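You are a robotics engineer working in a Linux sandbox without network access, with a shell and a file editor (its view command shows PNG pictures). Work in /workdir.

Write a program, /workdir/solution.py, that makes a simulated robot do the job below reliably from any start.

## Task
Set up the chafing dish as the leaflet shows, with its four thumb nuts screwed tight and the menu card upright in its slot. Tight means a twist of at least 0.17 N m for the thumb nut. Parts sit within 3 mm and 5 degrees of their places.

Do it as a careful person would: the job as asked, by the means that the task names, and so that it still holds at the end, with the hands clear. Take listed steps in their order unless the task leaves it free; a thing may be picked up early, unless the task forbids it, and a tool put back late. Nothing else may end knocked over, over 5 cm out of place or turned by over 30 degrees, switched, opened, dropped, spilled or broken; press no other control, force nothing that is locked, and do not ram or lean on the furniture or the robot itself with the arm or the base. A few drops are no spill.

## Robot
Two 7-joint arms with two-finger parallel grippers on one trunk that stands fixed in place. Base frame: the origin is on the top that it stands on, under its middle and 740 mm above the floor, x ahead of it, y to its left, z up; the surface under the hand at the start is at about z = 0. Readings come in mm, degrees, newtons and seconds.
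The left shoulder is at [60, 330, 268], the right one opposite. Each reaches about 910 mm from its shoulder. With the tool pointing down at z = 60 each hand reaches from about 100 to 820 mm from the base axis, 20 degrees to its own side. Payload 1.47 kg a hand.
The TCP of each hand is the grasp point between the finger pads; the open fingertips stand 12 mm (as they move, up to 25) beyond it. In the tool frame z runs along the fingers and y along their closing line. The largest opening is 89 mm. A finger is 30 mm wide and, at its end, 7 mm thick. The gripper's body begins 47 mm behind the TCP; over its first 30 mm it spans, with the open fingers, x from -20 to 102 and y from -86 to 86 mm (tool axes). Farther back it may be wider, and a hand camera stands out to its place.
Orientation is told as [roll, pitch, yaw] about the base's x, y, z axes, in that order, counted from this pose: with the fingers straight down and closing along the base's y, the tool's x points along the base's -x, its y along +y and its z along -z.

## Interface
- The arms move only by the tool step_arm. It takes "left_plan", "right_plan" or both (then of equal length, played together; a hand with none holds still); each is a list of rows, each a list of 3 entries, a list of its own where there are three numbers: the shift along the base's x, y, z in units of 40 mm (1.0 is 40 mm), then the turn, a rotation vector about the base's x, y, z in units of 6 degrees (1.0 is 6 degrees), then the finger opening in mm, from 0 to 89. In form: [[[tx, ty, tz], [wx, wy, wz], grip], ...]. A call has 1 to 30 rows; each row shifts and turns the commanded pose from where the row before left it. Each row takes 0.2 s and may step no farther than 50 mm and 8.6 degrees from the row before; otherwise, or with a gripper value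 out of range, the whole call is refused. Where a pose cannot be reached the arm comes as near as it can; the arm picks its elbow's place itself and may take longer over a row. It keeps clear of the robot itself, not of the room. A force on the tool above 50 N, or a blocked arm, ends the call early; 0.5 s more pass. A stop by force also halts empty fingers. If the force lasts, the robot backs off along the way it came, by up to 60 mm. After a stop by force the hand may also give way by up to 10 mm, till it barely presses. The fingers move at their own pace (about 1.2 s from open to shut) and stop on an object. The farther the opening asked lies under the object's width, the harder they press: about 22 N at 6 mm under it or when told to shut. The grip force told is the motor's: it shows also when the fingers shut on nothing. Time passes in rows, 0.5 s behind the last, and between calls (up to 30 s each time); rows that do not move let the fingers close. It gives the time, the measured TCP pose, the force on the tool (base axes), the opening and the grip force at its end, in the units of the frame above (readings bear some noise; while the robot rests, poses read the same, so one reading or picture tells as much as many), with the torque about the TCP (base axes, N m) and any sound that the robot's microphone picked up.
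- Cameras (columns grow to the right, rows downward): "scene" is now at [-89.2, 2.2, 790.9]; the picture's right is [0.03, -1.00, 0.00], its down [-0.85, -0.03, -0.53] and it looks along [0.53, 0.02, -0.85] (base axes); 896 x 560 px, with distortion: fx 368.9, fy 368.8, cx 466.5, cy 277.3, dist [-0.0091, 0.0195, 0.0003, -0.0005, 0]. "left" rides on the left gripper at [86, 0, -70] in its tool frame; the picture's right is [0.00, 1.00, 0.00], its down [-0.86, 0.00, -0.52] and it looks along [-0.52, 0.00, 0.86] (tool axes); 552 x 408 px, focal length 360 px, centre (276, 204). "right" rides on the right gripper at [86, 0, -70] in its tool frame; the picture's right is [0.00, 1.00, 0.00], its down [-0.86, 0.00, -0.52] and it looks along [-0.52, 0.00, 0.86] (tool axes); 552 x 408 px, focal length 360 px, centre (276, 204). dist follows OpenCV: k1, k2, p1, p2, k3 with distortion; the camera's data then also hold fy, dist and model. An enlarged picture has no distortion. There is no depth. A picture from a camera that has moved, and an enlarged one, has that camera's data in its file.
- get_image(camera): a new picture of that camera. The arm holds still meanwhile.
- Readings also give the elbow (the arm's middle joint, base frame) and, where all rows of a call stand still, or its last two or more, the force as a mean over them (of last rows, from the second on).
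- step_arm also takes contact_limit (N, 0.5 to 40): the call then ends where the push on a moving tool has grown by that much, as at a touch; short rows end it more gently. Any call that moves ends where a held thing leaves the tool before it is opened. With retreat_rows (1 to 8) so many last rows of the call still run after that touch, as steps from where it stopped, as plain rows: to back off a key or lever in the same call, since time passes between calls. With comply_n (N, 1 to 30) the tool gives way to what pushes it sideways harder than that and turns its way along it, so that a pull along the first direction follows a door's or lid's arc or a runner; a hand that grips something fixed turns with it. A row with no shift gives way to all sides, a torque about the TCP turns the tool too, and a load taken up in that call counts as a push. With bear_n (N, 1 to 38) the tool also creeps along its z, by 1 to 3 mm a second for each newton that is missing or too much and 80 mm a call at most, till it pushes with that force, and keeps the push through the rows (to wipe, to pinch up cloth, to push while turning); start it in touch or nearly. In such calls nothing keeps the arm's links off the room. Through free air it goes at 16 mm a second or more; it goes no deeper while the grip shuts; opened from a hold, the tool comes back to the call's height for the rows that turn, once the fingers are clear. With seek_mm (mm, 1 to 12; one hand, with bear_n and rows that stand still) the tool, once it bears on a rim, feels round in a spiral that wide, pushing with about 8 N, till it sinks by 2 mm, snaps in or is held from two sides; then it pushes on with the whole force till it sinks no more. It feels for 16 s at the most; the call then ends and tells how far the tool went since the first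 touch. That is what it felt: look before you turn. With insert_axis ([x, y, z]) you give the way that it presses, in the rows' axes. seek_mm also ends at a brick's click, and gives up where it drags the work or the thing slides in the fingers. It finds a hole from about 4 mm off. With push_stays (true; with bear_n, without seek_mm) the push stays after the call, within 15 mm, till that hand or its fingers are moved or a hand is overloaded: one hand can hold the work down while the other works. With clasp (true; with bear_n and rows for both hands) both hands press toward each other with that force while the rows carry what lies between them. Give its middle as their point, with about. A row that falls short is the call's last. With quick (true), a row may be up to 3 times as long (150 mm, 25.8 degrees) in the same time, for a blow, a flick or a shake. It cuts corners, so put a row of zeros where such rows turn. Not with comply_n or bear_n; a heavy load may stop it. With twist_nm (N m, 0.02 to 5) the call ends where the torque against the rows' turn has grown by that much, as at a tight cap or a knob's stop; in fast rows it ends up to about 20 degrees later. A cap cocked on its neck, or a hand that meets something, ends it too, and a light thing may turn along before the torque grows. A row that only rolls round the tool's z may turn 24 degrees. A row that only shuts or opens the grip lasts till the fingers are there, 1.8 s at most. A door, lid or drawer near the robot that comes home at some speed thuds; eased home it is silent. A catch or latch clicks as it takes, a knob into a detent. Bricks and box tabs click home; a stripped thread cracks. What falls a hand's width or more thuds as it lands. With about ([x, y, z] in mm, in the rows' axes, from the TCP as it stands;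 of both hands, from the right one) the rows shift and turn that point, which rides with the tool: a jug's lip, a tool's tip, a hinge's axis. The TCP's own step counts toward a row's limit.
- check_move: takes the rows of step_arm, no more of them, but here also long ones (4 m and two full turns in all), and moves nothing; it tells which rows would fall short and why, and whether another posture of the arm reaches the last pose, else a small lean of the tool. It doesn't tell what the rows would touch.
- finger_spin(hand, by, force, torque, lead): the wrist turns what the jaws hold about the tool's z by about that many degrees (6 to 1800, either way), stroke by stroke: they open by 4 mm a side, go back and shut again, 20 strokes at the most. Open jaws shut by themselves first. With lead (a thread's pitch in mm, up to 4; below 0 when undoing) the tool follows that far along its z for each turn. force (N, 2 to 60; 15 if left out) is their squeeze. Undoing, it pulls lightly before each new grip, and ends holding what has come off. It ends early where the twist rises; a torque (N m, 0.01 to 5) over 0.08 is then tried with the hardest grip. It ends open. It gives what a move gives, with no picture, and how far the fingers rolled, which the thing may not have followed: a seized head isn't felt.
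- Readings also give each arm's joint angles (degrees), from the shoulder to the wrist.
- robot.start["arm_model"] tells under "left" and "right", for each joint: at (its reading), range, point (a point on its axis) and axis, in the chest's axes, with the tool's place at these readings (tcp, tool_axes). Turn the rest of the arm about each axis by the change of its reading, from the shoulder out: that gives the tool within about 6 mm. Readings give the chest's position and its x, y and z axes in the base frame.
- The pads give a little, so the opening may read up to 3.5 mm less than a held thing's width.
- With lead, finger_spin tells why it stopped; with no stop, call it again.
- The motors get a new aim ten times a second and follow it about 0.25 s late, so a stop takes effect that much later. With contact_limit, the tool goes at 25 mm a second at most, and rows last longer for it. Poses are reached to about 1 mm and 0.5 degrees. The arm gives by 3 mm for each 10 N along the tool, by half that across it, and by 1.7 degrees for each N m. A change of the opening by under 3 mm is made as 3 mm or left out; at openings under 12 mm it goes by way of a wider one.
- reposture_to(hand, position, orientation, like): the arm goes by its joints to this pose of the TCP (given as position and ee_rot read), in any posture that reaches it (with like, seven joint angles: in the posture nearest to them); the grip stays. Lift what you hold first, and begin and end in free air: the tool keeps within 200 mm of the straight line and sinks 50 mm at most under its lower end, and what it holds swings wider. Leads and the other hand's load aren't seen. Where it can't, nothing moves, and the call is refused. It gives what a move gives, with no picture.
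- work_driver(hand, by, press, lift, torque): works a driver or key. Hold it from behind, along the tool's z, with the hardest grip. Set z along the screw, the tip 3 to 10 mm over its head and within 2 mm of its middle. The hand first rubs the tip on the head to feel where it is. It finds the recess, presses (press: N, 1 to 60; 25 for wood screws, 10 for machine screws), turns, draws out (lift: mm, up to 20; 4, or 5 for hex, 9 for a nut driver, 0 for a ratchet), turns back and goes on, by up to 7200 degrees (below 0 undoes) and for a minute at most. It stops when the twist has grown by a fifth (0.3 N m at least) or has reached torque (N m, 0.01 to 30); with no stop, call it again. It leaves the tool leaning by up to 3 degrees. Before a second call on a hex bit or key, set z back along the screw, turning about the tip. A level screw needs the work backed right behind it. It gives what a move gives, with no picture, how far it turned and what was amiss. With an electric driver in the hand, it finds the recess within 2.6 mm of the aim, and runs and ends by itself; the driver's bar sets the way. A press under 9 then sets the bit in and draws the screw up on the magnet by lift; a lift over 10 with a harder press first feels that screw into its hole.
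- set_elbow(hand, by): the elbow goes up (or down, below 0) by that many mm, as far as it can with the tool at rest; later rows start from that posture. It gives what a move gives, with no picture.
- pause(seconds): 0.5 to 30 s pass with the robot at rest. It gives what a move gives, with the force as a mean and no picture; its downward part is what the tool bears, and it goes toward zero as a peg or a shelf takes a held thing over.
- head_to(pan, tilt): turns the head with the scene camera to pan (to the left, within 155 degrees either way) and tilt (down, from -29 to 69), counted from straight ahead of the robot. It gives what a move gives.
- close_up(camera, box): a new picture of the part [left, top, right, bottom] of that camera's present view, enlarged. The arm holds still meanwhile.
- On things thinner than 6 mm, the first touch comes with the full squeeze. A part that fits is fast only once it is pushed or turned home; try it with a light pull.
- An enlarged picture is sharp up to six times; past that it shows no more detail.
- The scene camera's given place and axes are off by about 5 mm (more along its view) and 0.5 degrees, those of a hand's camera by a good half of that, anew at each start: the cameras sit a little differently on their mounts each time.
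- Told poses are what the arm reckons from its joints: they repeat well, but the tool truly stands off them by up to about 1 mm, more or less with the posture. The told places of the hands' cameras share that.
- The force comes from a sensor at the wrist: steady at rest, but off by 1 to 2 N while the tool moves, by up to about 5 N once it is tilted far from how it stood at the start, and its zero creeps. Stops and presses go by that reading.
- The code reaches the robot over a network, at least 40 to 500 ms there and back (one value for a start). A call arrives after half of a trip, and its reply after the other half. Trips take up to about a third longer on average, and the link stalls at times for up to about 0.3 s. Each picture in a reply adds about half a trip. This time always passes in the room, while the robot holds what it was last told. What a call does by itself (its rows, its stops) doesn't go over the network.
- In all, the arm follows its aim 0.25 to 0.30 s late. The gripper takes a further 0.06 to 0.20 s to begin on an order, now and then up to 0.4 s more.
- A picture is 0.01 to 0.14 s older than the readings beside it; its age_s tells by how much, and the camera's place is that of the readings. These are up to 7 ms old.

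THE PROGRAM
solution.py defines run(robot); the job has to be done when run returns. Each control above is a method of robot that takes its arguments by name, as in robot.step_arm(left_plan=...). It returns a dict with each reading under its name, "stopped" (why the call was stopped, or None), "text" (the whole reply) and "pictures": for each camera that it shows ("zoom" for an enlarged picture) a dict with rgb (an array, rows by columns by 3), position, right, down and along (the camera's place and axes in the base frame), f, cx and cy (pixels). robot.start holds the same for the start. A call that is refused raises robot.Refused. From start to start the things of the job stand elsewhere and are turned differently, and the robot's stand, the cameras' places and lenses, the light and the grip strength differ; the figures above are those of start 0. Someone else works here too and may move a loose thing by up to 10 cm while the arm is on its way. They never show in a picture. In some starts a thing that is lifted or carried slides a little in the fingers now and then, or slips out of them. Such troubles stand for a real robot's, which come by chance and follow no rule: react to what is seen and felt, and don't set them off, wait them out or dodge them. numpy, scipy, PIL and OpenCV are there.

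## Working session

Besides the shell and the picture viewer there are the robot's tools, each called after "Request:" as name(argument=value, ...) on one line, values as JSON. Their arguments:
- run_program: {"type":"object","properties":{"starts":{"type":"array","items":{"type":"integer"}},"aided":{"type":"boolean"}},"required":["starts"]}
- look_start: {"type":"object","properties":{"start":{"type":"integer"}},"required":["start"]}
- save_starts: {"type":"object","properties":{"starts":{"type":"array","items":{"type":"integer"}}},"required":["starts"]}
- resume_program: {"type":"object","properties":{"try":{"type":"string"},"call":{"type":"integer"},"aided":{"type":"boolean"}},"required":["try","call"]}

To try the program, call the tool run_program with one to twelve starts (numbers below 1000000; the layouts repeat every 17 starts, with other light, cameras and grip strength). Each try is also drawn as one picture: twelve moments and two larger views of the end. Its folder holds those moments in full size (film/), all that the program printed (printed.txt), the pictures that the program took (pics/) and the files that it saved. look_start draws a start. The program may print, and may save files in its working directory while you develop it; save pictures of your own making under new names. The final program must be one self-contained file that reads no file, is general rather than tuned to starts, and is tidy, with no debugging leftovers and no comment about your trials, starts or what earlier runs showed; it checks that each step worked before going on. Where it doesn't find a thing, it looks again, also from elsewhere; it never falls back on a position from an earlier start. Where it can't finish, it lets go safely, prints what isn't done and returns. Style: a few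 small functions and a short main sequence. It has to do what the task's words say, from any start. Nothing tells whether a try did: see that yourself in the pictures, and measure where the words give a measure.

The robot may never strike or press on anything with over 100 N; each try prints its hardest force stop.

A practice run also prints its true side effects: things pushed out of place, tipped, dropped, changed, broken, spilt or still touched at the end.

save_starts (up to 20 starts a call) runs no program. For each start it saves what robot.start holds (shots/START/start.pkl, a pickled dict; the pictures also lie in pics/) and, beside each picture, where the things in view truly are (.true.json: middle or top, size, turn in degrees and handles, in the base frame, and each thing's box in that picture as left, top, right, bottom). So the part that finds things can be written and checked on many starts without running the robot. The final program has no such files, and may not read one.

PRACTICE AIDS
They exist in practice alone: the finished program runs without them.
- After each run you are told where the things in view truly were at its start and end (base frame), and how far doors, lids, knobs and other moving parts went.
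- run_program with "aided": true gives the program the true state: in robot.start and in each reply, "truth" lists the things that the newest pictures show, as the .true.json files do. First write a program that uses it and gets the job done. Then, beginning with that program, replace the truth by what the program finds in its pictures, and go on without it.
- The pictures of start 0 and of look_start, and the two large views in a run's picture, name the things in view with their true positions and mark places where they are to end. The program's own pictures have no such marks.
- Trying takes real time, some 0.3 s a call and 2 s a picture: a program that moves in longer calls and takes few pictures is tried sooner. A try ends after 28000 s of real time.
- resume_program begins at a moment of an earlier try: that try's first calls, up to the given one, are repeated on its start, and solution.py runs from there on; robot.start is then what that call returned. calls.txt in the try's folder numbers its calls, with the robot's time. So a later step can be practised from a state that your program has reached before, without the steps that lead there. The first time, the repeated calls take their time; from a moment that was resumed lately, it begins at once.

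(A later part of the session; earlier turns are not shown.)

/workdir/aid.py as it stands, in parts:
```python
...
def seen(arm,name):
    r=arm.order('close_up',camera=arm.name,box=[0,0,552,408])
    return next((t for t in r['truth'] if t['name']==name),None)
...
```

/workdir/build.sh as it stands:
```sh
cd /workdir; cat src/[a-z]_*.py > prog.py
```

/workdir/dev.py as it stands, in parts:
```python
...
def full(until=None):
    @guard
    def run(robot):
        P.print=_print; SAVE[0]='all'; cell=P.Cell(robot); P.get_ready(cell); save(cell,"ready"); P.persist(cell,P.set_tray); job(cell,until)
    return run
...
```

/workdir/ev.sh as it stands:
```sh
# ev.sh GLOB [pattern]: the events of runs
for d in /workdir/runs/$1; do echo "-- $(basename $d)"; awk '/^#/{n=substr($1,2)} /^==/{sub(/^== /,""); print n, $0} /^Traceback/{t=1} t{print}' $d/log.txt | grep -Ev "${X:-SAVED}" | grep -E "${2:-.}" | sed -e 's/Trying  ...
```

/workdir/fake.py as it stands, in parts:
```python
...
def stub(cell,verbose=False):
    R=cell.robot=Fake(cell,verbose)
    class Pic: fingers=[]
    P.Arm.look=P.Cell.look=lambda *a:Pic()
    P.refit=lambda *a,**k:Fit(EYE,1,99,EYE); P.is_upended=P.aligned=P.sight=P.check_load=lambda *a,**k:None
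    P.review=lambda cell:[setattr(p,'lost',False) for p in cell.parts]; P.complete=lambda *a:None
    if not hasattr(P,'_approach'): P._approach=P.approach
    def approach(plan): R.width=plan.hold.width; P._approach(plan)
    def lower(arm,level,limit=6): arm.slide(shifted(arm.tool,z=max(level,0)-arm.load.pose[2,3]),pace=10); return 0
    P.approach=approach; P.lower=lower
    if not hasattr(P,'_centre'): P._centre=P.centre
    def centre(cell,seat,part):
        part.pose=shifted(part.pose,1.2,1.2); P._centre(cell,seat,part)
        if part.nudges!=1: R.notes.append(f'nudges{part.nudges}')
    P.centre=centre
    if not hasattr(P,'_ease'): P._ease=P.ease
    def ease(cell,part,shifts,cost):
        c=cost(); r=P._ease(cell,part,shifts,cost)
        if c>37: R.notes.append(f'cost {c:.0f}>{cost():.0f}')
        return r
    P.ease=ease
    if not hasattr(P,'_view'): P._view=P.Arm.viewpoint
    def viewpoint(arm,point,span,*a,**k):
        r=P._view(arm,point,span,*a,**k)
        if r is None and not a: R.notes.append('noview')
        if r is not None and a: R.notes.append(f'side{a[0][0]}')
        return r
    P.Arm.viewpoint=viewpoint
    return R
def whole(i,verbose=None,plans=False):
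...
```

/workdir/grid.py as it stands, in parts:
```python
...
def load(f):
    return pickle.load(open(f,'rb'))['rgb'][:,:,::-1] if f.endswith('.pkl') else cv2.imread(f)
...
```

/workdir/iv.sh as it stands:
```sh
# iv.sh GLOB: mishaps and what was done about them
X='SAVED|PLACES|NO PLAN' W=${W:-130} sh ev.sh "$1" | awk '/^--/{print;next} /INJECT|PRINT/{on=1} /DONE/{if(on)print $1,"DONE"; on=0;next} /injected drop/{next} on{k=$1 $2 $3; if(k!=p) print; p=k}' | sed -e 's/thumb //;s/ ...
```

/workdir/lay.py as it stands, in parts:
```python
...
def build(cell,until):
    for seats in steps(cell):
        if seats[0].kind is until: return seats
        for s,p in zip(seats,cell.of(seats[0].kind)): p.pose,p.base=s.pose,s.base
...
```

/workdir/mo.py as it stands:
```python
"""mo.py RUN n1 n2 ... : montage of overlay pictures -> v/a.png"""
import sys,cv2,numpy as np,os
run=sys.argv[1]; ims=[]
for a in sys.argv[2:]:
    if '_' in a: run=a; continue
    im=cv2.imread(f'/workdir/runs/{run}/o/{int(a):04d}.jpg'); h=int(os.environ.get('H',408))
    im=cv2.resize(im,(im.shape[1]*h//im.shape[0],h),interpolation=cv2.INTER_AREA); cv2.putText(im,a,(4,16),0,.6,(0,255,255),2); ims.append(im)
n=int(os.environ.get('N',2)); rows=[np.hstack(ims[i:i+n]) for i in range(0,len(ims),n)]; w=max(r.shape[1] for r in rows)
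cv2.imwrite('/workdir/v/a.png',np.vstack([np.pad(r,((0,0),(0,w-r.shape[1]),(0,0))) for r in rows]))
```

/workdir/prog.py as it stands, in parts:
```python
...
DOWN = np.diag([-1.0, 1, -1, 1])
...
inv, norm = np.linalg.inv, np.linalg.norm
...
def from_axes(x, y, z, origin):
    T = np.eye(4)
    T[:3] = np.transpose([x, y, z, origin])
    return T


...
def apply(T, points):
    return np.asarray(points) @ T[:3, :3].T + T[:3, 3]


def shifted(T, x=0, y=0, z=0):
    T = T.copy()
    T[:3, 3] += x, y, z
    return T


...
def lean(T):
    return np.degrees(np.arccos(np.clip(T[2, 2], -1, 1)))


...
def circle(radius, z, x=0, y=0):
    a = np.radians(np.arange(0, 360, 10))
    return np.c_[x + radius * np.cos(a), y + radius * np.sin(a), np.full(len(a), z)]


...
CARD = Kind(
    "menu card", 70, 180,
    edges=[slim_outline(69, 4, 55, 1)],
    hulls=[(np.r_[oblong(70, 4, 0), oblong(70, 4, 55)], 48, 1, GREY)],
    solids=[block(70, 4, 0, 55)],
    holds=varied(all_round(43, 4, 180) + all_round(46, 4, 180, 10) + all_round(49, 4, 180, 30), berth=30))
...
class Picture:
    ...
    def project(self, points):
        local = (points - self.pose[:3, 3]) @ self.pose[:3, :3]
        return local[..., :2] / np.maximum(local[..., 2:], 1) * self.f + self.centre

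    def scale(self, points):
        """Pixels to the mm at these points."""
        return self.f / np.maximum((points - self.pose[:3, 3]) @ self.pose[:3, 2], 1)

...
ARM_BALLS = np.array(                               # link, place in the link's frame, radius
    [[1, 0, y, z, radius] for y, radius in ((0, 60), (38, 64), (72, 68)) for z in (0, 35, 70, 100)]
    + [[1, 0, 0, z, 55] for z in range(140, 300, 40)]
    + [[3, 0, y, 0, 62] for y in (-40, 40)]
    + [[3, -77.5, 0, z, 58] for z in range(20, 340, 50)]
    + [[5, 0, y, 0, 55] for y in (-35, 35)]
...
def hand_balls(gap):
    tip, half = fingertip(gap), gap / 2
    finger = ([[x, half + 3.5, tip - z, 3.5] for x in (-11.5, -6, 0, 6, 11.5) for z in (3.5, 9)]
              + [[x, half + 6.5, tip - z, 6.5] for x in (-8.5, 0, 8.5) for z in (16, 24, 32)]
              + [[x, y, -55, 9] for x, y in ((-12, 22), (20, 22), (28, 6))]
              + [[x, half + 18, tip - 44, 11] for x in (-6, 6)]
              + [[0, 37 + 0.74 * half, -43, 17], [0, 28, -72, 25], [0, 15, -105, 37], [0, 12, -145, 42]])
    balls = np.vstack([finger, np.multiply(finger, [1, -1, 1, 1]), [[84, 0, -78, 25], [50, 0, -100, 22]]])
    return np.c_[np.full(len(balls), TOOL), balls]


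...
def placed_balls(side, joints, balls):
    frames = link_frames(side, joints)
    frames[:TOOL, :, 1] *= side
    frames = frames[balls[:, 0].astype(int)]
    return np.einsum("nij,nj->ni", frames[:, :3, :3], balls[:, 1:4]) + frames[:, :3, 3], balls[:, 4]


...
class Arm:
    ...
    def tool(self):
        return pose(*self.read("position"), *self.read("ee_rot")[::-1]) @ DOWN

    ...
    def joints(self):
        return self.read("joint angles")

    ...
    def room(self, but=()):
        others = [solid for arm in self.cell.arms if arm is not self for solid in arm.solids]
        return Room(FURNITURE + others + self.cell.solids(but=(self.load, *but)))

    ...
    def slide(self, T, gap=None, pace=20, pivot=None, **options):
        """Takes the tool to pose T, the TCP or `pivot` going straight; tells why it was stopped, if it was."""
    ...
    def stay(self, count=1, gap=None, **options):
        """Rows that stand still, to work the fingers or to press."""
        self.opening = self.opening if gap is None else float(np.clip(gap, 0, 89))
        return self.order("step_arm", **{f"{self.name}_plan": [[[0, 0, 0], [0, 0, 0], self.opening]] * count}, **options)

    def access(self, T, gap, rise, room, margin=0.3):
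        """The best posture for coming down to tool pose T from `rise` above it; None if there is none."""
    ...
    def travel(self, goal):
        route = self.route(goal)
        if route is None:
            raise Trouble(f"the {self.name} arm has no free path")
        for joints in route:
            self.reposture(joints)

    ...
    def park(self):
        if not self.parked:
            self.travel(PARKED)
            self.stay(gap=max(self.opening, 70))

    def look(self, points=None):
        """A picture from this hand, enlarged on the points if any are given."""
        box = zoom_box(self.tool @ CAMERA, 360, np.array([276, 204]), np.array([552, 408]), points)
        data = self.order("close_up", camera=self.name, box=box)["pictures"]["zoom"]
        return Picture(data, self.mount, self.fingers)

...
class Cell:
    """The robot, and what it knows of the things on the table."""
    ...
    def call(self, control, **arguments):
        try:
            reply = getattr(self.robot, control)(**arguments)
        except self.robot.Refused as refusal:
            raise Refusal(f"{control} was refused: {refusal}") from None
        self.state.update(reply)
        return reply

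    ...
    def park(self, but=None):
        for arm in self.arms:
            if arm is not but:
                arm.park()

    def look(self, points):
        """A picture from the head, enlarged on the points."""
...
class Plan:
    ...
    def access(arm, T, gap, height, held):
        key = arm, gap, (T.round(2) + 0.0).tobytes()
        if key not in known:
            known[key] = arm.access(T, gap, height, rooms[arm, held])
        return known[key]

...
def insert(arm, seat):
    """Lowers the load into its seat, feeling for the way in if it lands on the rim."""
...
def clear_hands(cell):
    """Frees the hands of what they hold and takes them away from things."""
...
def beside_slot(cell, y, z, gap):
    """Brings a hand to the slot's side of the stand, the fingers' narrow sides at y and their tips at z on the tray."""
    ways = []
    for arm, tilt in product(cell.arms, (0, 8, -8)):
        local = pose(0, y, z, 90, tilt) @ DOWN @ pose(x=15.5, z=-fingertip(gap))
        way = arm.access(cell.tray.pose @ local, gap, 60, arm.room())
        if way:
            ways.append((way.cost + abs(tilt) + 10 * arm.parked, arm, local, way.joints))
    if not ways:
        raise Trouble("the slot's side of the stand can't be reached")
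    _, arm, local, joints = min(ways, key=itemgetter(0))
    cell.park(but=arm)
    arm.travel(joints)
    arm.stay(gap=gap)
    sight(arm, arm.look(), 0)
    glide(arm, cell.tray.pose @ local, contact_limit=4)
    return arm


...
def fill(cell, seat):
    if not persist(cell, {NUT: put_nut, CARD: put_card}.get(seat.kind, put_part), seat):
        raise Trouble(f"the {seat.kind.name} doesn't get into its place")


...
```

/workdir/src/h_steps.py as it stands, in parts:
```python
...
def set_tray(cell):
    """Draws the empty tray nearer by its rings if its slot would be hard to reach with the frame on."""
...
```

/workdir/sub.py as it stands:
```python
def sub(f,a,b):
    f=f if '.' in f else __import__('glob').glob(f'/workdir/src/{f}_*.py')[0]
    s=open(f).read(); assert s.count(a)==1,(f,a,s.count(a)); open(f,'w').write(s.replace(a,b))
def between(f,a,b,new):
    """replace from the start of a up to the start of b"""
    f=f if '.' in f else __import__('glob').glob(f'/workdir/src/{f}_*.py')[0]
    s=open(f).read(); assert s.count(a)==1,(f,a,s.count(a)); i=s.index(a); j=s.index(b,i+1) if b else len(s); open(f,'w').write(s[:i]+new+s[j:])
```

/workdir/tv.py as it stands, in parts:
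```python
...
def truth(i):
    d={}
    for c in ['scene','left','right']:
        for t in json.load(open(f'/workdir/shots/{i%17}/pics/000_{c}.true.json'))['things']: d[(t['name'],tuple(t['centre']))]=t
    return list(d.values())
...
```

View /workdir/v/a.png

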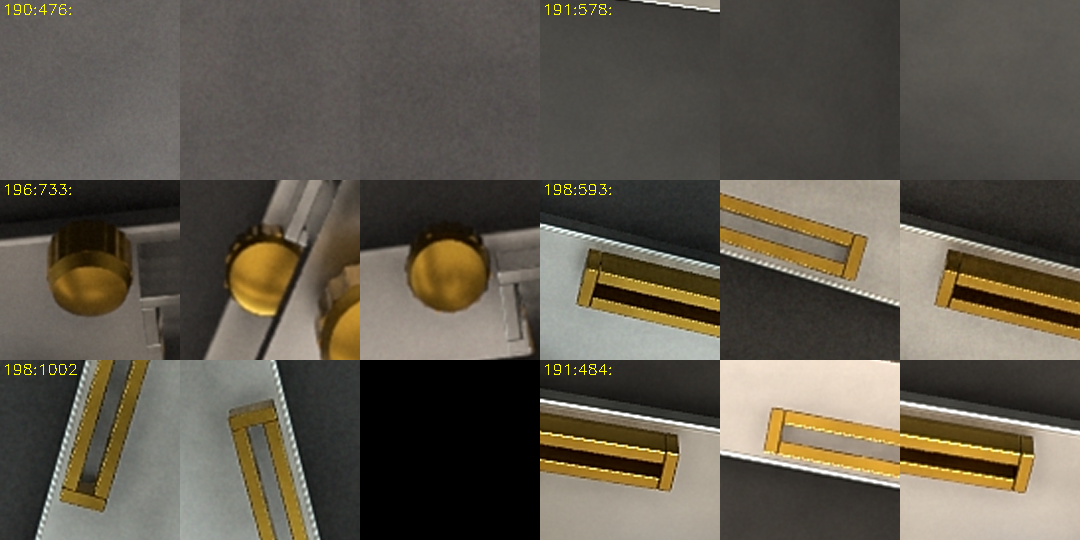

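```bash
cd /workdir && N=3 H=300 python mo.py 040_start198 906 1049 1051; grep -n "fit rack" runs/040_start198/log.txt | cut -c1-140 | tail -3; grep "detect rack" runs/040_start198/log.txt | cut -c1-150
```

```text
1168:   fit rack 2 OK q0.77 n143 (644.1 38.1 0.0|0.0 -0.0 132.7) d [0.44 1.22 0.  ] [0.   0.   0.32]  0.0s
   detect rack [  30 1050 -600  680] ['(643.1 41.0 0.0|0.0 0.0 133.0)', '(776.1 -105.3 0.0|0.0 0.0 -47.3)'] 36.8s
   detect rack [  30 1050 -600  680] ['(643.6 36.9 0.0|0.0 0.0 132.4)', '(778.2 -111.0 0.0|0.0 0.0 -47.9)'] 37.7s
```

View /workdir/v/a.png

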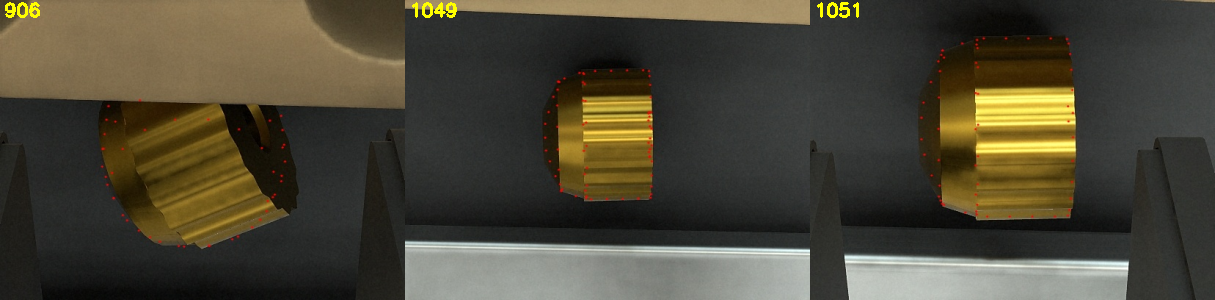

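```bash
cd /workdir && cat > solution.py <<'E'
import sys; sys.path.insert(0,'/workdir')
import dev
from prog import *
@dev.guard
def run(robot):
    cell=Cell(robot)
    for arm in cell.arms: arm.slide(shifted(arm.tool, z=430 - arm.tool[2, 3]), pace=35)
    cell.call("head_to", pan=0, tilt=52); cell.head = cell.call("get_image", camera="scene")["pictures"]["scene"]
    cell.park(); arm=cell.arms[1]; eye=np.array(cell.head['position']); c=np.array([400,0,300.]); v=(c-eye)/norm(c-eye); z=np.array([0,1.,0]); z-=v*(z@v); z/=norm(z); u=np.cross(v,z)
    for i,(x,y) in enumerate(((u,v),(-u,-v),(v,-u))):
        T=from_axes(x,y,z,c+90*z); way=arm.access(T,34,0,arm.room())
        if not way: print('no',i); continue
        arm.travel(way.joints); arm.stay(gap=34); pic=cell.look(c+circle(150,0)); im=pic.im; cv2.imwrite(f'r{i}.png',im)
        for p,r in zip(*placed_balls(arm.side,arm.joints,np.vstack([hand_balls(34),ARM_BALLS[-3:]]))):
            cv2.circle(im,tuple(pic.project(p).astype(int).tolist()),int(r*pic.scale(p)),(0,0,255),1)
        for zz in range(-200,21,20):
            for a in (-60,-40,40,60): cv2.circle(im,tuple(pic.project(apply(arm.tool,[a,0,zz] if i<2 else [0,a,zz])).astype(int).tolist()),2,(0,255,0),-1)
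        cv2.imwrite(f'h{i}.png',im)
E
```

```text
(no output)
```

Request:
run_program(starts=[1])

```text
start 1: the program ran to its end; ended at 33 s after 22 calls; force stops 0; side effects: none; picture: runs/042_start1/film.png
truly, at the start (base frame, mm): burner tray middle [567.0, 108.0, 17.0], turned 88.0 degrees; square leg middle [734.0, -37.0, 66.0], turned 95.0 degrees; square leg middle [730.0, 13.0, 66.0], turned 95.0 degrees; square leg middle [726.0, 63.0, 66.0], turned 95.0 degrees; square leg middle [722.0, 113.0, 66.0], turned 95.0 degrees; fuel can middle [759.0, 442.0, 21.0], turned 99.0 degrees; fuel can middle [720.0, 532.0, 21.0], turned 84.0 degrees; pan frame middle [691.0, -251.0, 6.0], turned 90.0 degrees; water pan middle [480.0, -203.0, 35.0], turned 89.0 degrees; food dish middle [474.0, 360.0, 32.0], turned -167.0 degrees; dish lid middle [606.0, 357.0, 16.0], turned -180.0 degrees; food dish middle [416.0, 528.0, 32.0], turned -175.0 degrees; dish lid middle [587.0, 540.0, 16.0], turned -169.0 degrees; menu card middle [714.0, 207.0, 33.0], turned 95.0 degrees; thumb nut middle [762.0, 309.0, 10.0], turned 80.0 degrees; thumb nut middle [687.0, 419.0, 10.0], turned 79.0 degrees
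truly, at the end (base frame, mm): burner tray middle [567.0, 108.0, 17.0], turned 88.0 degrees; square leg middle [734.0, -37.0, 66.0], turned 95.0 degrees; square leg middle [730.0, 13.0, 66.0], turned 95.0 degrees; square leg middle [726.0, 63.0, 66.0], turned 95.0 degrees; square leg middle [722.0, 113.0, 66.0], turned 95.0 degrees; fuel can middle [759.0, 442.0, 21.0], turned 99.0 degrees; fuel can middle [720.0, 532.0, 21.0], turned 84.0 degrees; pan frame middle [691.0, -251.0, 6.0], turned 90.0 degrees; water pan middle [480.0, -203.0, 35.0], turned 89.0 degrees; food dish middle [474.0, 360.0, 32.0], turned -167.0 degrees; dish lid middle [606.0, 357.0, 16.0], turned -180.0 degrees; food dish middle [416.0, 528.0, 32.0], turned -175.0 degrees; dish lid middle [587.0, 540.0, 16.0], turned -169.0 degrees; menu card middle [714.0, 207.0, 33.0], turned 95.0 degrees; thumb nut middle [762.0, 309.0, 10.0], turned 80.0 degrees; thumb nut middle [687.0, 419.0, 10.0], turned 79.0 degrees
```

```bash
cd /workdir && python -c "
import cv2,numpy as np
I=[cv2.imread(f'runs/042_start1/h{i}.png') for i in range(3)]
I=[cv2.resize(((i/255.)**.6*255).astype('u1')[40:520,60:860],(640,384),interpolation=cv2.INTER_AREA) for i in I]
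cv2.imwrite('v/a.png',np.vstack([np.hstack(I[:2]),np.hstack([I[2],I[2]*0])]))"
```

```text
(no output)
```

View /workdir/v/a.png

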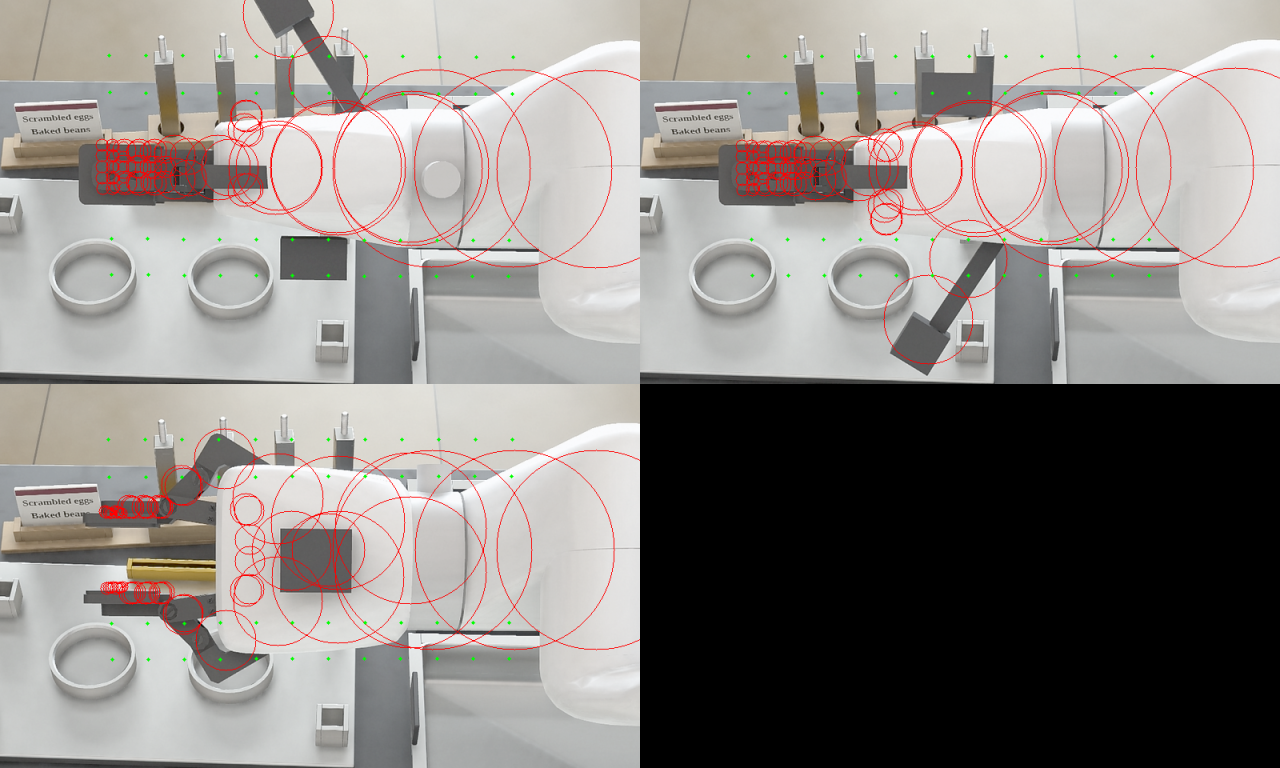

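```bash
cd /workdir && export OMP_NUM_THREADS=1; cat > /tmp/e.py <<'E'
from sub import *
sub('d','''((-12, 22), (20, 22), (28, 6))]
''','''((-12, 22), (20, 22), (28, 6))]
              + [[-46, 9, z, 12] for z in (-87, -105)]
''')
sub('h','product(cell.arms, (0, 8, -8)):','product(cell.arms, range(-8, 33, 4)):')
E
PYTHONPATH=. python /tmp/e.py; sh build.sh; tail -22 fake.py; sed -i 's/^    return R$/    if not hasattr(P,"_up"): P._up=P.stand_up\n    P.stand_up=lambda arm:P._up(arm) and False\n    return R/' fake.py; (time python fake.py) > /tmp/fake2.txt 2>&1; cut -c1-200 /tmp/fake2.txt
```

```text
def whole(i,verbose=None,plans=False):
    cell=lay.load(i); out=[]
    for x,y,_ in np.vstack([circle(r,0,*cell.of(NUT)[0].pose[:2,3]) for r in (50,70,90,120)]):
        if len(cell.of(NUT))<4 and Room(cell.solids()).clearance(np.array([[x,y,10.]]))>38: cell.parts.append(Part(NUT,pose(x,y)))
    R=stub(cell); P.print=lambda *a:R.notes.append(str(a[0])[14:]); dev.log=lambda *a:R.notes.append(' '.join(map(str,a[1:5]))) if a[0]=='== PLAN' and plans else None
    P.carry=dev._carry; dev.RNG[0]=np.random.default_rng(0)
    def stage(name,f):
        R.worst={}; R.path=[]; R.n=0; R.notes=[]; R.v=name==verbose; t=time.process_time()
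        try: f(); P.clear_hands(cell)
        except Trouble as e: R.notes.append(f'FAILED {e}')
        w=R.worst.get('arm',(99,''))
        if w[0]<15 or R.notes or name=='frame': out.append(f"   {name} {w} calls{R.n} {time.process_time()-t:.0f}s {sorted(set(R.notes))[-6:]}")
        return not any('FAILED' in n for n in R.notes)
    stage('tray',lambda:P.set_tray(cell)); n=0
    while (seat:=next(P.open_seats(cell),None)) and n<17 and stage(dev.short(seat.kind),lambda:P.fill(cell,seat)): n+=1
    return '\n'.join([f'{i}: {n}']+out)
if __name__=='__main__':
    from multiprocessing import Pool
    a=sys.argv[1:]
    if a and not a[-1].isdigit(): print(whole(int(a[0]),a[1],True))
    else:
        for l in Pool(2,maxtasksperchild=1).imap(whole,map(int,a or [0,1,3,4,5,6,7,8,9,10,11,12,13,16])): print(l,flush=True)
0: 17
   frame (12, 'slide') calls48 50s ['cost 100>32', 'cost 137>45', 'side120']
   card (45, 'travel') calls28 2s ["the slot's side of the stand can't be reached"]
1: 17
   tray (45, 'travel') calls13 3s ['cost 1014>47']
   frame (45, 'travel') calls28 1s ['side0', 'side120', 'side240']
   card (45, 'travel') calls26 2s ["the slot's side of the stand can't be reached"]
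3: 17
   frame (-3, 'slide') calls54 49s ['cost 41>0', 'cost 999>168', 'side120', 'side240']
   card (45, 'travel') calls27 3s ["the slot's side of the stand can't be reached"]
4: 17
   tray (45, 'travel') calls13 9s ['cost 1014>33']
   frame (0, 'travel') calls56 55s ['cost 159>60', 'cost 58>0', 'side120', 'side240']
   card (45, 'travel') calls27 2s ["the slot's side of the stand can't be reached"]
5: 17
   frame (5, 'travel') calls30 4s ['side0', 'side120', 'side240']
   card (37, 'travel') calls26 2s ["the slot's side of the stand can't be reached"]
6: 17
   frame (4, 'slide') calls53 33s ['cost 187>95', 'cost 88>0', 'side120', 'side240']
   card (45, 'travel') calls27 2s ["the slot's side of the stand can't be reached"]
7: 17
   frame (3, 'slide') calls54 74s ['cost 191>54', 'cost 86>0', 'side120', 'side240']
   card (45, 'travel') calls28 2s ["the slot's side of the stand can't be reached"]
8: 17
   tray (45, 'travel') calls13 8s ['cost 1014>31']
   frame (7, 'slide') calls30 13s ['cost 87>87', 'side120', 'side240']
   pan (26, 'travel') calls43 26s ['cost 59>12']
   card (45, 'travel') calls27 2s ["the slot's side of the stand can't be reached"]
9: 17
   frame (16, 'slide') calls38 19s ['cost 49>30', 'side120', 'side240']
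   card (45, 'travel') calls28 2s ["the slot's side of the stand can't be reached"]
10: 17
   tray (45, 'travel') calls13 9s ['cost 1014>31']
   frame (10, 'slide') calls56 51s ['cost 223>52', 'cost 70>0', 'side120', 'side240']
   card (45, 'travel') calls28 2s ["the slot's side of the stand can't be reached"]
11: 17
   leg (13, 'slide') calls16 1s []
   frame (13, 'slide') calls46 50s ['cost 122>29', 'cost 86>0', 'side120']
   card (45, 'travel') calls28 2s ["the slot's side of the stand can't be reached"]
12: 17
   frame (4, 'travel') calls41 36s ['cost 101>37', 'side120', 'side240']
   pan (29, 'slide') calls42 15s ['cost 60>6']
   card (45, 'travel') calls27 2s ["the slot's side of the stand can't be reached"]
13: 17
   tray (45, 'travel') calls13 5s ['cost 1014>43']
   frame (23, 'travel') calls29 1s ['side0', 'side120', 'side240']
   card (38, 'travel') calls27 1s ["the slot's side of the stand can't be reached"]
16: 17
   frame (-2, 'travel') calls43 21s ['cost 56>27', 'side120', 'side240']
   card (45, 'travel') calls27 1s ["the slot's side of the stand can't be reached"]

real	8m2.539s
user	15m48.268s
sys	0m6.148s
```

```bash
cd /workdir && export OMP_NUM_THREADS=1; sed -i 's/range(-8, 33, 4)):/range(-28, 9, 4)):/' src/h_steps.py; sh build.sh; cat > cj.py <<'E'
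"""offline: card step only"""
import warnings; warnings.simplefilter('ignore')
from fake import *
def one(i):
    cell=lay.load(i); R=stub(cell); dev.log=lambda *a:None; P.carry=dev._carry; P.print=lambda *a:R.notes.append(str(a[0])[14:])
    P.set_tray(cell); P.clear_hands(cell); seat=lay.build(cell,CARD)[0]; R.notes=[]; _b=P.beside_slot
    def b(*a):
        arm=_b(*a); R.notes.append((arm.name,round(lean(arm.tool@DOWN)),round(arm.joints[3]))); return arm
    P.beside_slot=b; P.fill(cell,seat); return i,R.notes
from multiprocessing import Pool
for x in Pool(2,maxtasksperchild=1).imap(one,[0,1,3,4,5,6,7,8,9,10,11,12,13,16]): print(x)
E
python cj.py; for d in runs/02[3-9]* runs/03[0-9]*; do [ -f $d/log.txt ] && awk -v d=$d '/SAVED card/{c=1} c&&/g89/{j++} c&&/DONE menu/{ok=1} END{if(c)printf "%s:%d/%d ",substr(d,6),j,ok}' $d/log.txt; done
```

```text
(0, [('left', 0, 75), ('left', 20, 71)])
(1, [('left', 0, 81), ('left', 16, 63)])
(3, [('left', 0, 70), ('left', 20, 62)])
(4, [('left', 0, 75), ('left', 20, 71)])
(5, [('left', 0, 77), ('left', 16, 58)])
(6, [('left', 0, 71), ('left', 20, 63)])
(7, [('left', 0, 77), ('left', 20, 70)])
(8, [('left', 0, 72), ('left', 20, 68)])
(9, [('left', 0, 69), ('left', 20, 58)])
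(10, [('left', 0, 65), ('left', 20, 57)])
(11, [('left', 0, 71), ('left', 20, 63)])
(12, [('left', 0, 81), ('left', 20, 78)])
(13, [('left', 0, 84), ('left', 16, 67)])
(16, [('left', 0, 77), ('left', 20, 71)])
023_start9:0/1 025_start35:0/0 025_start47:0/0 026_start56:0/1 027_start18:0/1 027_start71:0/1 027_start74:0/1 027_start75:0/1 028_start101:0/1 028_start86:0/1 029_start89:0/1 030_start0:0/1 030_start116:0/1 030_start95:0/1 031_start0:0/1 031_start104:0/0 031_start108:11/1 034_start136:0/1 034_start139:0/1 034_start143:0/1 034_start144:0/1 034_start145:0/1 034_start148:0/1 034_start149:0/1 034_start150:0/1 036_start156:0/0 036_start159:0/1 036_start161:0/1 036_start163:0/1 036_start169:0/1 036_start170:0/1 
```

```bash
cd /workdir && cat > solution.py <<'E'
import sys; sys.path.insert(0,'/workdir')
import dev
def run(robot):
    dev.DROP.update(nut=.6,card=1)
    dev.full()(robot)
E
sed -i '2a import warnings; warnings.simplefilter("ignore")' dev.py; rm -rf runs/02[0-7]*/film runs/01*/film runs/01*/pics
```

```text
(no output)
```

Request:
run_program(starts=[199,200,203,204,209,211], aided=true)

```text
start 199: the program ran to its end; ended at 2996 s after 1425 calls; force stops 0; side effects: none; picture: runs/043_start199/film.png
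truly, at the start (base frame, mm): burner tray middle [530.0, -110.0, 17.0], turned 144.0 degrees; square leg middle [770.0, -49.0, 66.0], turned 136.0 degrees; square leg middle [735.0, -14.0, 66.0], turned 136.0 degrees; square leg middle [699.0, 21.0, 66.0], turned 136.0 degrees; square leg middle [663.0, 56.0, 66.0], turned 136.0 degrees; fuel can middle [432.0, 276.0, 21.0], turned 147.0 degrees; fuel can middle [347.0, 340.0, 21.0], turned 142.0 degrees; pan frame middle [894.0, -260.0, 6.0], turned 133.0 degrees; water pan middle [696.0, -395.0, 35.0], turned 130.0 degrees; food dish middle [272.0, 6.0, 32.0], turned -122.0 degrees; dish lid middle [396.0, 126.0, 16.0], turned -135.0 degrees; food dish middle [173.0, 154.0, 32.0], turned -130.0 degrees; dish lid middle [267.0, 251.0, 16.0], turned -133.0 degrees; menu card middle [595.0, 122.0, 33.0], turned 136.0 degrees; thumb nut middle [538.0, 188.0, 10.0], turned 155.0 degrees; thumb nut middle [484.0, 213.0, 10.0], turned 130.0 degrees
truly, at the end (base frame, mm): burner tray middle [530.0, -110.0, 17.0], turned 144.0 degrees; square leg middle [377.0, -87.0, 73.0], turned 54.0 degrees; square leg middle [670.0, -151.0, 73.0], turned 142.0 degrees; square leg middle [448.0, 10.0, 73.0], turned 144.0 degrees; square leg middle [599.0, -248.0, 73.0], turned 142.0 degrees; fuel can middle [569.0, -151.0, 33.0], turned 156.0 degrees; fuel can middle [479.0, -86.0, 33.0], turned 138.0 degrees; pan frame middle [525.0, -120.0, 118.0], turned 144.0 degrees; water pan middle [524.0, -119.0, 116.0], turned 144.0 degrees; food dish middle [566.0, -150.0, 117.0], turned 144.0 degrees; dish lid middle [567.0, -151.0, 157.0], turned -37.0 degrees; food dish middle [481.0, -88.0, 117.0], turned 144.0 degrees; dish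 lid middle [480.0, -89.0, 157.0], turned 144.0 degrees; menu card middle [628.0, -4.0, 2.0], turned 143.0 degrees; thumb nut middle [599.0, -248.0, 134.0], turned 95.0 degrees; thumb nut middle [483.0, 211.0, 10.0], turned 132.0 degrees
FAILED the thumb nut doesn't get into its place
FAILED the thumb nut doesn't get into its place
FAILED the menu card doesn't get into its place

start 200: the program ran to its end; ended at 2596 s after 1181 calls; force stops 0; side effects: none; picture: runs/043_start200/film.png
truly, at the start (base frame, mm): burner tray middle [551.0, 93.0, 17.0], turned 84.0 degrees; square leg middle [711.0, -41.0, 66.0], turned 89.0 degrees; square leg middle [713.0, 9.0, 66.0], turned 89.0 degrees; square leg middle [714.0, 59.0, 66.0], turned 89.0 degrees; square leg middle [715.0, 109.0, 66.0], turned 89.0 degrees; fuel can middle [733.0, 432.0, 21.0], turned 87.0 degrees; fuel can middle [728.0, 564.0, 21.0], turned 87.0 degrees; pan frame middle [675.0, -245.0, 6.0], turned 90.0 degrees; water pan middle [467.0, -260.0, 35.0], turned 93.0 degrees; food dish middle [458.0, 351.0, 32.0], turned -175.0 degrees; dish lid middle [597.0, 359.0, 16.0], turned -171.0 degrees; food dish middle [353.0, 524.0, 32.0], turned 157.0 degrees; dish lid middle [605.0, 551.0, 16.0], turned -166.0 degrees; menu card middle [718.0, 204.0, 33.0], turned 89.0 degrees; thumb nut middle [756.0, 310.0, 10.0], turned 96.0 degrees; thumb nut middle [769.0, 371.0, 10.0], turned 101.0 degrees
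truly, at the end (base frame, mm): burner tray middle [512.0, 96.0, 17.0], turned 84.0 degrees; square leg middle [457.0, 240.0, 73.0], turned 82.0 degrees; square leg middle [427.0, -32.0, 73.0], turned 82.0 degrees; square leg middle [576.0, 227.0, 73.0], turned 82.0 degrees; fuel can middle [507.0, 152.0, 33.0], turned 82.0 degrees; fuel can middle [495.0, 43.0, 33.0], turned 81.0 degrees; pan frame middle [502.0, 97.0, 118.0], turned 84.0 degrees; water pan middle [502.0, 98.0, 116.0], turned 84.0 degrees; food dish middle [495.0, 44.0, 117.0], turned -95.0 degrees; dish lid middle [495.0, 45.0, 157.0], turned -95.0 degrees; food dish middle [509.0, 150.0, 117.0], turned 84.0 degrees; dish lid middle [507.0, 150.0, 157.0], turned -96.0 degrees; menu card middle [707.0, 103.0, 26.0], turned 128.0 degrees; thumb nut middle [457.0, 240.0, 134.0], turned 73.0 degrees; thumb nut middle [427.0, -32.0, 134.0], turned 91.0 degrees; thumb nut middle [576.0, 227.0, 134.0], turned 82.0 degrees
FAILED the menu card doesn't get into its place

start 203: the program ran to its end; ended at 3238 s after 1425 calls; force stops 0; side effects: none; picture: runs/043_start203/film.png
truly, at the start (base frame, mm): burner tray middle [549.0, -81.0, 17.0], turned 140.0 degrees; square leg middle [789.0, -56.0, 66.0], turned 137.0 degrees; square leg middle [753.0, -22.0, 66.0], turned 137.0 degrees; square leg middle [716.0, 13.0, 66.0], turned 137.0 degrees; square leg middle [679.0, 47.0, 66.0], turned 137.0 degrees; fuel can middle [434.0, 281.0, 21.0], turned 145.0 degrees; fuel can middle [319.0, 341.0, 21.0], turned 140.0 degrees; pan frame middle [903.0, -270.0, 6.0], turned 133.0 degrees; water pan middle [710.0, -404.0, 35.0], turned 133.0 degrees; food dish middle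 [298.0, 32.0, 32.0], turned -131.0 degrees; dish lid middle [388.0, 115.0, 16.0], turned -135.0 degrees; food dish middle [122.0, 143.0, 32.0], turned -116.0 degrees; dish lid middle [237.0, 267.0, 16.0], turned -145.0 degrees; menu card middle [610.0, 111.0, 33.0], turned 137.0 degrees; thumb nut middle [533.0, 192.0, 10.0], turned 161.0 degrees; thumb nut middle [488.0, 219.0, 10.0], turned 156.0 degrees
truly, at the end (base frame, mm): 
FAILED the thumb nut doesn't get into its place
FAILED the thumb nut doesn't get into its place
FAILED the menu card doesn't get into its place

start 204: the program ran to its end; ended at 1812 s after 849 calls; force stops 0; side effects: none; picture: runs/043_start204/film.png
truly, at the start (base frame, mm): burner tray middle [525.0, -119.0, 17.0], turned 138.0 degrees; square leg middle [771.0, -76.0, 66.0], turned 144.0 degrees; square leg middle [731.0, -46.0, 66.0], turned 144.0 degrees; square leg middle [690.0, -17.0, 66.0], turned 144.0 degrees; square leg middle [650.0, 12.0, 66.0], turned 144.0 degrees; fuel can middle [405.0, 251.0, 21.0], turned 129.0 degrees; fuel can middle [367.0, 343.0, 21.0], turned 127.0 degrees; pan frame middle [891.0, -307.0, 6.0], turned 139.0 degrees; water pan middle [684.0, -392.0, 35.0], turned 133.0 degrees; food dish middle [288.0, 21.0, 32.0], turned -149.0 degrees; dish lid middle [384.0, 120.0, 16.0], turned -129.0 degrees; food dish middle [148.0, 149.0, 32.0], turned -139.0 degrees; dish lid middle [268.0, 235.0, 16.0], turned -139.0 degrees; menu card middle [573.0, 68.0, 33.0], turned 144.0 degrees; thumb nut middle [526.0, 179.0, 10.0], turned 131.0 degrees; thumb nut middle [485.0, 224.0, 10.0], turned 153.0 degrees
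truly, at the end (base frame, mm): burner tray middle [524.0, -118.0, 17.0], turned 138.0 degrees; square leg middle [375.0, -78.0, 73.0], turned 46.0 degrees; square leg middle [659.0, -174.0, 73.0], turned 136.0 degrees; square leg middle [456.0, 10.0, 73.0], turned 136.0 degrees; square leg middle [578.0, -263.0, 73.0], turned 137.0 degrees; fuel can middle [558.0, -163.0, 33.0], turned 132.0 degrees; fuel can middle [476.0, -89.0, 33.0], turned 129.0 degrees; pan frame middle [516.0, -127.0, 118.0], turned 138.0 degrees; water pan middle [517.0, -126.0, 116.0], turned 137.0 degrees; food dish middle [556.0, -161.0, 117.0], turned 138.0 degrees; dish lid middle [479.0, -90.0, 157.0], turned 138.0 degrees; food dish middle [477.0, -90.0, 117.0], turned -42.0 degrees; dish lid middle [556.0, -161.0, 157.0], turned 138.0 degrees; menu card middle [562.0, -70.0, 21.0], turned 134.0 degrees; thumb nut middle [456.0, 10.0, 134.0], turned 90.0 degrees; thumb nut middle [375.0, -78.0, 134.0], turned -117.0 degrees
FAILED the menu card doesn't get into its place

start 209: the program ran to its end; ended at 1779 s after 867 calls; force stops 0; side effects: none; picture: runs/043_start209/film.png
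truly, at the start (base frame, mm): burner tray middle [543.0, 113.0, 17.0], turned 91.0 degrees; square leg middle [732.0, -47.0, 66.0], turned 91.0 degrees; square leg middle [732.0, 3.0, 66.0], turned 91.0 degrees; square leg middle [731.0, 53.0, 66.0], turned 91.0 degrees; square leg middle [730.0, 103.0, 66.0], turned 91.0 degrees; fuel can middle [751.0, 449.0, 21.0], turned 85.0 degrees; fuel can middle [759.0, 560.0, 21.0], turned 89.0 degrees; pan frame middle [674.0, -273.0, 6.0], turned 93.0 degrees; water pan middle [476.0, -209.0, 35.0], turned 90.0 degrees; food dish middle [470.0, 366.0, 32.0], turned -180.0 degrees; dish lid middle [601.0, 365.0, 16.0], turned 173.0 degrees; food dish middle [432.0, 527.0, 32.0], turned 177.0 degrees; dish lid middle [563.0, 560.0, 16.0], turned 179.0 degrees; menu card middle [729.0, 198.0, 33.0], turned 91.0 degrees; thumb nut middle [767.0, 320.0, 10.0], turned 88.0 degrees; thumb nut middle [780.0, 370.0, 10.0], turned 93.0 degrees
truly, at the end (base frame, mm): burner tray middle [543.0, 113.0, 17.0], turned 91.0 degrees; square leg middle [474.0, -26.0, 72.0], turned 91.0 degrees; square leg middle [469.0, 248.0, 73.0], turned -1.0 degrees; square leg middle [595.0, -23.0, 73.0], turned 89.0 degrees; square leg middle [589.0, 251.0, 72.0], turned 89.0 degrees; fuel can middle [531.0, 167.0, 33.0], turned 86.0 degrees; fuel can middle [533.0, 58.0, 33.0], turned 91.0 degrees; pan frame middle [533.0, 112.0, 118.0], turned 91.0 degrees; water pan middle [532.0, 113.0, 116.0], turned 91.0 degrees; food dish middle [534.0, 60.0, 117.0], turned 91.0 degrees; dish lid middle [531.0, 165.0, 157.0], turned 91.0 degrees; food dish middle [532.0, 165.0, 117.0], turned 92.0 degrees; dish lid middle [533.0, 59.0, 157.0],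 turned 91.0 degrees; menu card middle [634.0, 115.0, 40.0], turned 91.0 degrees; thumb nut middle [469.0, 248.0, 134.0], turned 76.0 degrees; thumb nut middle [616.0, 10.0, 24.0], turned 55.0 degrees
FAILED the thumb nut doesn't get into its place

start 211: the program ran to its end; ended at 3471 s after 1469 calls; force stops 0; side effects: none; picture: runs/043_start211/film.png
truly, at the start (base frame, mm): burner tray middle [531.0, -95.0, 17.0], turned 136.0 degrees; square leg middle [772.0, -41.0, 66.0], turned 135.0 degrees; square leg middle [737.0, -5.0, 66.0], turned 135.0 degrees; square leg middle [702.0, 30.0, 66.0], turned 135.0 degrees; square leg middle [667.0, 66.0, 66.0], turned 135.0 degrees; fuel can middle [403.0, 254.0, 21.0], turned 138.0 degrees; fuel can middle [341.0, 304.0, 21.0], turned 129.0 degrees; pan frame middle [874.0, -317.0, 6.0], turned 137.0 degrees; water pan middle [697.0, -437.0, 35.0], turned 133.0 degrees; food dish middle [284.0, 10.0, 32.0], turned -138.0 degrees; dish lid middle [392.0, 113.0, 16.0], turned -133.0 degrees; food dish middle [114.0, 79.0, 32.0], turned -138.0 degrees; dish lid middle [231.0, 222.0, 16.0], turned -144.0 degrees; menu card middle [600.0, 133.0, 33.0], turned 135.0 degrees; thumb nut middle [538.0, 104.0, 10.0], turned 156.0 degrees; thumb nut middle [536.0, 198.0, 10.0], turned 154.0 degrees
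truly, at the end (base frame, mm): burner tray middle [531.0, -95.0, 17.0], turned 136.0 degrees; square leg middle [383.0, -52.0, 73.0], turned 45.0 degrees; square leg middle [664.0, -154.0, 73.0], turned 135.0 degrees; square leg middle [581.0, -241.0, 72.0], turned 134.0 degrees; square leg middle [465.0, 34.0, 72.0], turned 136.0 degrees; fuel can middle [564.0, -142.0, 33.0], turned 137.0 degrees; fuel can middle [483.0, -65.0, 33.0], turned 130.0 degrees; pan frame middle [523.0, -104.0, 118.0], turned 137.0 degrees; water pan middle [523.0, -104.0, 116.0], turned 137.0 degrees; food dish middle [561.0, -139.0, 117.0], turned 137.0 degrees; dish lid middle [484.0, -65.0, 157.0], turned 137.0 degrees; food dish middle [485.0, -66.0, 117.0], turned -43.0 degrees; dish lid middle [562.0, -139.0, 157.0], turned 137.0 degrees; menu card middle [604.0, 92.0, 12.0], turned 141.0 degrees; thumb nut middle [383.0, -52.0, 134.0], turned 147.0 degrees; thumb nut middle [160.0, 534.0, 10.0], turned 45.0 degrees
FAILED the thumb nut doesn't get into its place
FAILED the menu card doesn't get into its place
```

```bash
cd /workdir; cat > iw.sh <<'E'
# like iv.sh without repeats
for d in runs/$1; do W=${W:-100} sh iv.sh $(basename $d) | awk '{k=$0; sub(/^[0-9]* /,"",k); k=substr(k,1,/PLAN/?13:/MAKE/?17:40); if(/DONE|FAIL|INJECT/) delete seen; if(seen[k]++<1) print}' | sed "s/ truth.*//;s/ PLAN nut \(left\|right\) \([0-9]*\) .*/ plan \1 \2/;s/PRINT the //;s/|[^)]*)$/)/" | grep -v "${V:-card}" | tr '\n' ';'; echo; done
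E
sh iw.sh '043*'
```

```text
-- 043_start199;304 pan frame is not where it should be;318 MAKE pan frame [639 -68 10] 3 q0.67 [ 523.3 -124.2 125 ] lean6;320 PLAN pan frame left 2 (-132.2 0 15.7|0 0 90) [ 48 4 0 114 -3 57 -77];363 DONE;378 INJECT nut (602 18.5 119.5);393 MAKE nut [430 138 10] 3 q0.99 [419.9 135.4 20.4] lean177;393 plan right 109;426 MAKE nut [380 280 9] 3 q1.26 [380.7 280.3 13.2] lean91;437 MAKE dish lid [394 125 16] 3 NONE;447 MAKE dish lid [452 15 75] 3 NONE;458 MAKE dish lid [433 250 10] 3 q0.91 [471.5 240.8 24.8] lean9;458 plan left 65;504 DONE;520 INJECT nut (598.5 -106.2 169.5);537 MAKE nut [541 -73 10] 2 q0.86 [522.1 -73.6 27.3] lean47;537 plan right 21;585 DONE;589 PRINT no nut can be brought to its place;602 MAKE nut [522 -74 27] 3 q0.87 [520.5 -73.5 24.2] lean154;614 MAKE nut [520 -74 24] 2 q0.79 [520.4 -73.1 25.1] lean151;626 MAKE nut [520 -73 25] 2 q0.87 [520.5 -73.2 24.9] lean153;650 plan left 123;661 nut is not where it should be;680 MAKE nut [525 -73 25] 3 q0.86 [520.4 -73 24.1] lean154;680 FAILED the nut doesn't get into its place;722 PRINT a nut can't be found;974 FAILED the nut doesn't get into its place;975 PLAN water pan right 64 (116 7.1 75.6|-0 48 90) [ -5 7 0 129 80 32 -112];1029 DONE;
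-- 043_start200;356 INJECT nut (713.1 347.3 69.8);371 MAKE nut [711 366 9] 3 q0.80 [713.7 365.9 11 ] lean1;371 plan left 1;401 DONE;416 INJECT nut (727.4 287.3 82.1);431 MAKE nut [711 289 10] 3 q1.13 [706.1 279.8 14.9] lean177;431 plan left 92;468 MAKE nut [711 372 9] 3 q1.30 [709.3 370.4 13.5] lean87;513 DONE;
-- 043_start203;323 INJECT nut (571.2 68.5 131.4);340 MAKE nut [511 28 10] 2 q0.55 [506 25.9 29.9] lean83;352 MAKE nut [571 68 9] 3 NONE;352 plan right 268;363 nut is not where it should be;399 MAKE nut [505 27 30] 3 q0.68 [503.6 28.5 24.5] lean173;427 DONE;443 INJECT nut (607.9 -50.8 172.3);464 MAKE nut [608 -51 9] 3 NONE;473 plan right 5;483 nut is not where it should be;501 MAKE nut [615 68 10] 3 q1.07 [597.5 60.9 14 ] lean177;502 plan left 82;525 MAKE nut [614 68 10] 3 q1.13 [597.5 60.8 14.3] lean176;538 INJECT nut (577.1 89.4 132.1);554 MAKE nut [605 67 20] 3 NONE;564 MAKE nut [481 56 160] 3 NONE;576 MAKE nut [271 215 10] 3 q0.76 [267.7 213.1 19.7] lean2;578 plan right 2;613 DONE;624 nut is not where it should be;643 MAKE nut [600 64 14] 3 q1.44 [597.7 60.9 14.6] lean176;643 PRINT no nut can be brought to its place;655 MAKE nut [504 27 24] 2 q0.99 [502.9 28.6 19.7] lean178;666 MAKE nut [503 29 20] 2 q0.79 [503.5 28.1 21.1] lean177;676 MAKE nut [503 28 21] 2 q0.95 [504.4 27.7 22.5] lean178;686 MAKE nut [504 28 23] 2 q1.15 [504.4 27.2 23.2] lean169;698 FAILED the nut doesn't get into its place;740 PRINT a nut can't be found;992 FAILED the nut doesn't get into its place;993 PLAN water pan right 3 (116 0 72.6|0 0 90) [ 1 22 0 98 0 60 -41];1029 DONE;
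-- 043_start204;406 INJECT nut (459.5 30.9 195);421 MAKE nut [578 169 9] 3 q0.78 [586.7 174.4 10.7] lean5;421 plan left 1;463 DONE;
-- 043_start209;295 INJECT nut (600.4 255.8 198.8);315 MAKE nut [653 182 9] 4 q1.11 [637.3 175.2 24.2] lean91;315 plan left 172;346 MAKE nut [756 318 9] 3 NONE;357 MAKE nut [706 299 13] 3 q1.27 [710 297.1 13.8] lean86;388 nut doesn't go in;424 DONE;508 nut is not where it should be;525 MAKE nut [698 381 9] 3 q0.80 [697 378.3 10.1] lean6;525 plan left 1;539 INJECT nut (504 6.7 208.1);553 MAKE nut [505 9 150] 3 q0.73 [617.4 7.9 21.2] lean90;553 PRINT no nut can be brought to its place;565 MAKE nut [630 12 10] 2 q1.31 [615.1 7.8 24.4] lean88;575 MAKE nut [631 12 10] 2 q1.31 [613.9 9.2 20.2] lean91;597 FAILED the nut doesn't get into its place;599 PLAN water pan right 9 (-116 0 72.6|0 0 90) [ 31 -8 -30 134 -5 53 4];651 DONE;865 DONE;
-- 043_start211;296 pan frame has slipped;312 MAKE pan frame [ 799 -444 10] 3 q0.90 [ 769.6 -363.7 33.8] lean15;314 PLAN pan frame right 54 (132.2 3.6 19.8|-0 24 90) [ 22 31 -20 92 17 51 -42];360 DONE;375 INJECT nut (576 38.7 116.3);390 MAKE nut [432 219 9] 3 q1.21 [435.1 217.8 17.9] lean175;392 plan right 91;422 MAKE nut [351 309 9] 3 q1.24 [350.2 307 15.4] lean95;424 plan left 68;433 nut has slipped;452 MAKE nut [349 308 9] 3 q1.20 [350.2 307.2 14.8] lean86;496 DONE;543 nut is not where it should be;560 MAKE nut [487 175 9] 3 q0.78 [488.6 172.9 12 ] lean4;560 plan left 2;573 INJECT nut (460.6 37.3 203);588 MAKE nut [461 37 9] 2 NONE;600 plan left 1;612 INJECT nut (499.4 75.2 154.6);627 MAKE nut [499 75 9] 2 NONE;636 plan left 2;644 nut is not where it should be;665 MAKE nut [589 46 9] 3 q1.22 [593.7 48.1 15.5] lean87;696 MAKE nut [536 105 9] 3 q1.03 [534.1 102.6 16 ] lean102;756 MAKE nut [537 106 9] 3 q0.99 [536 103.8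 15.2] lean99;788 MAKE nut [538 107 9] 3 q1.11 [537.1 105.9 13.6] lean92;789 PRINT no nut can be brought to its place;804 MAKE nut [536 107 15] 3 NONE;818 MAKE nut [159 534 9] 3 NONE;845 INJECT nut (498.2 34.7 191.4);862 MAKE nut [549 143 9] 3 q1.18 [547.5 144.1 15.8] lean174;863 plan left 84;876 nut has slipped;876 FAILED the nut doesn't get into its place;893 plan left 10;903 nut is not where it should be;920 MAKE nut [553 47 9] 3 q1.10 [557.8 50.5 13.1] lean88;954 MAKE nut [535 108 9] 3 q1.06 [533.8 107 14.3] lean92;961 left hand was stop row 2 (left hand) touch;978 nut has slipped;995 MAKE nut [557 144 9] 3 q1.37 [558.1 144.8 15.6] lean116;1031 MAKE nut [541 104 9] 3 q1.15 [540.3 103.2 13.5] lean91;1077 DONE;
```

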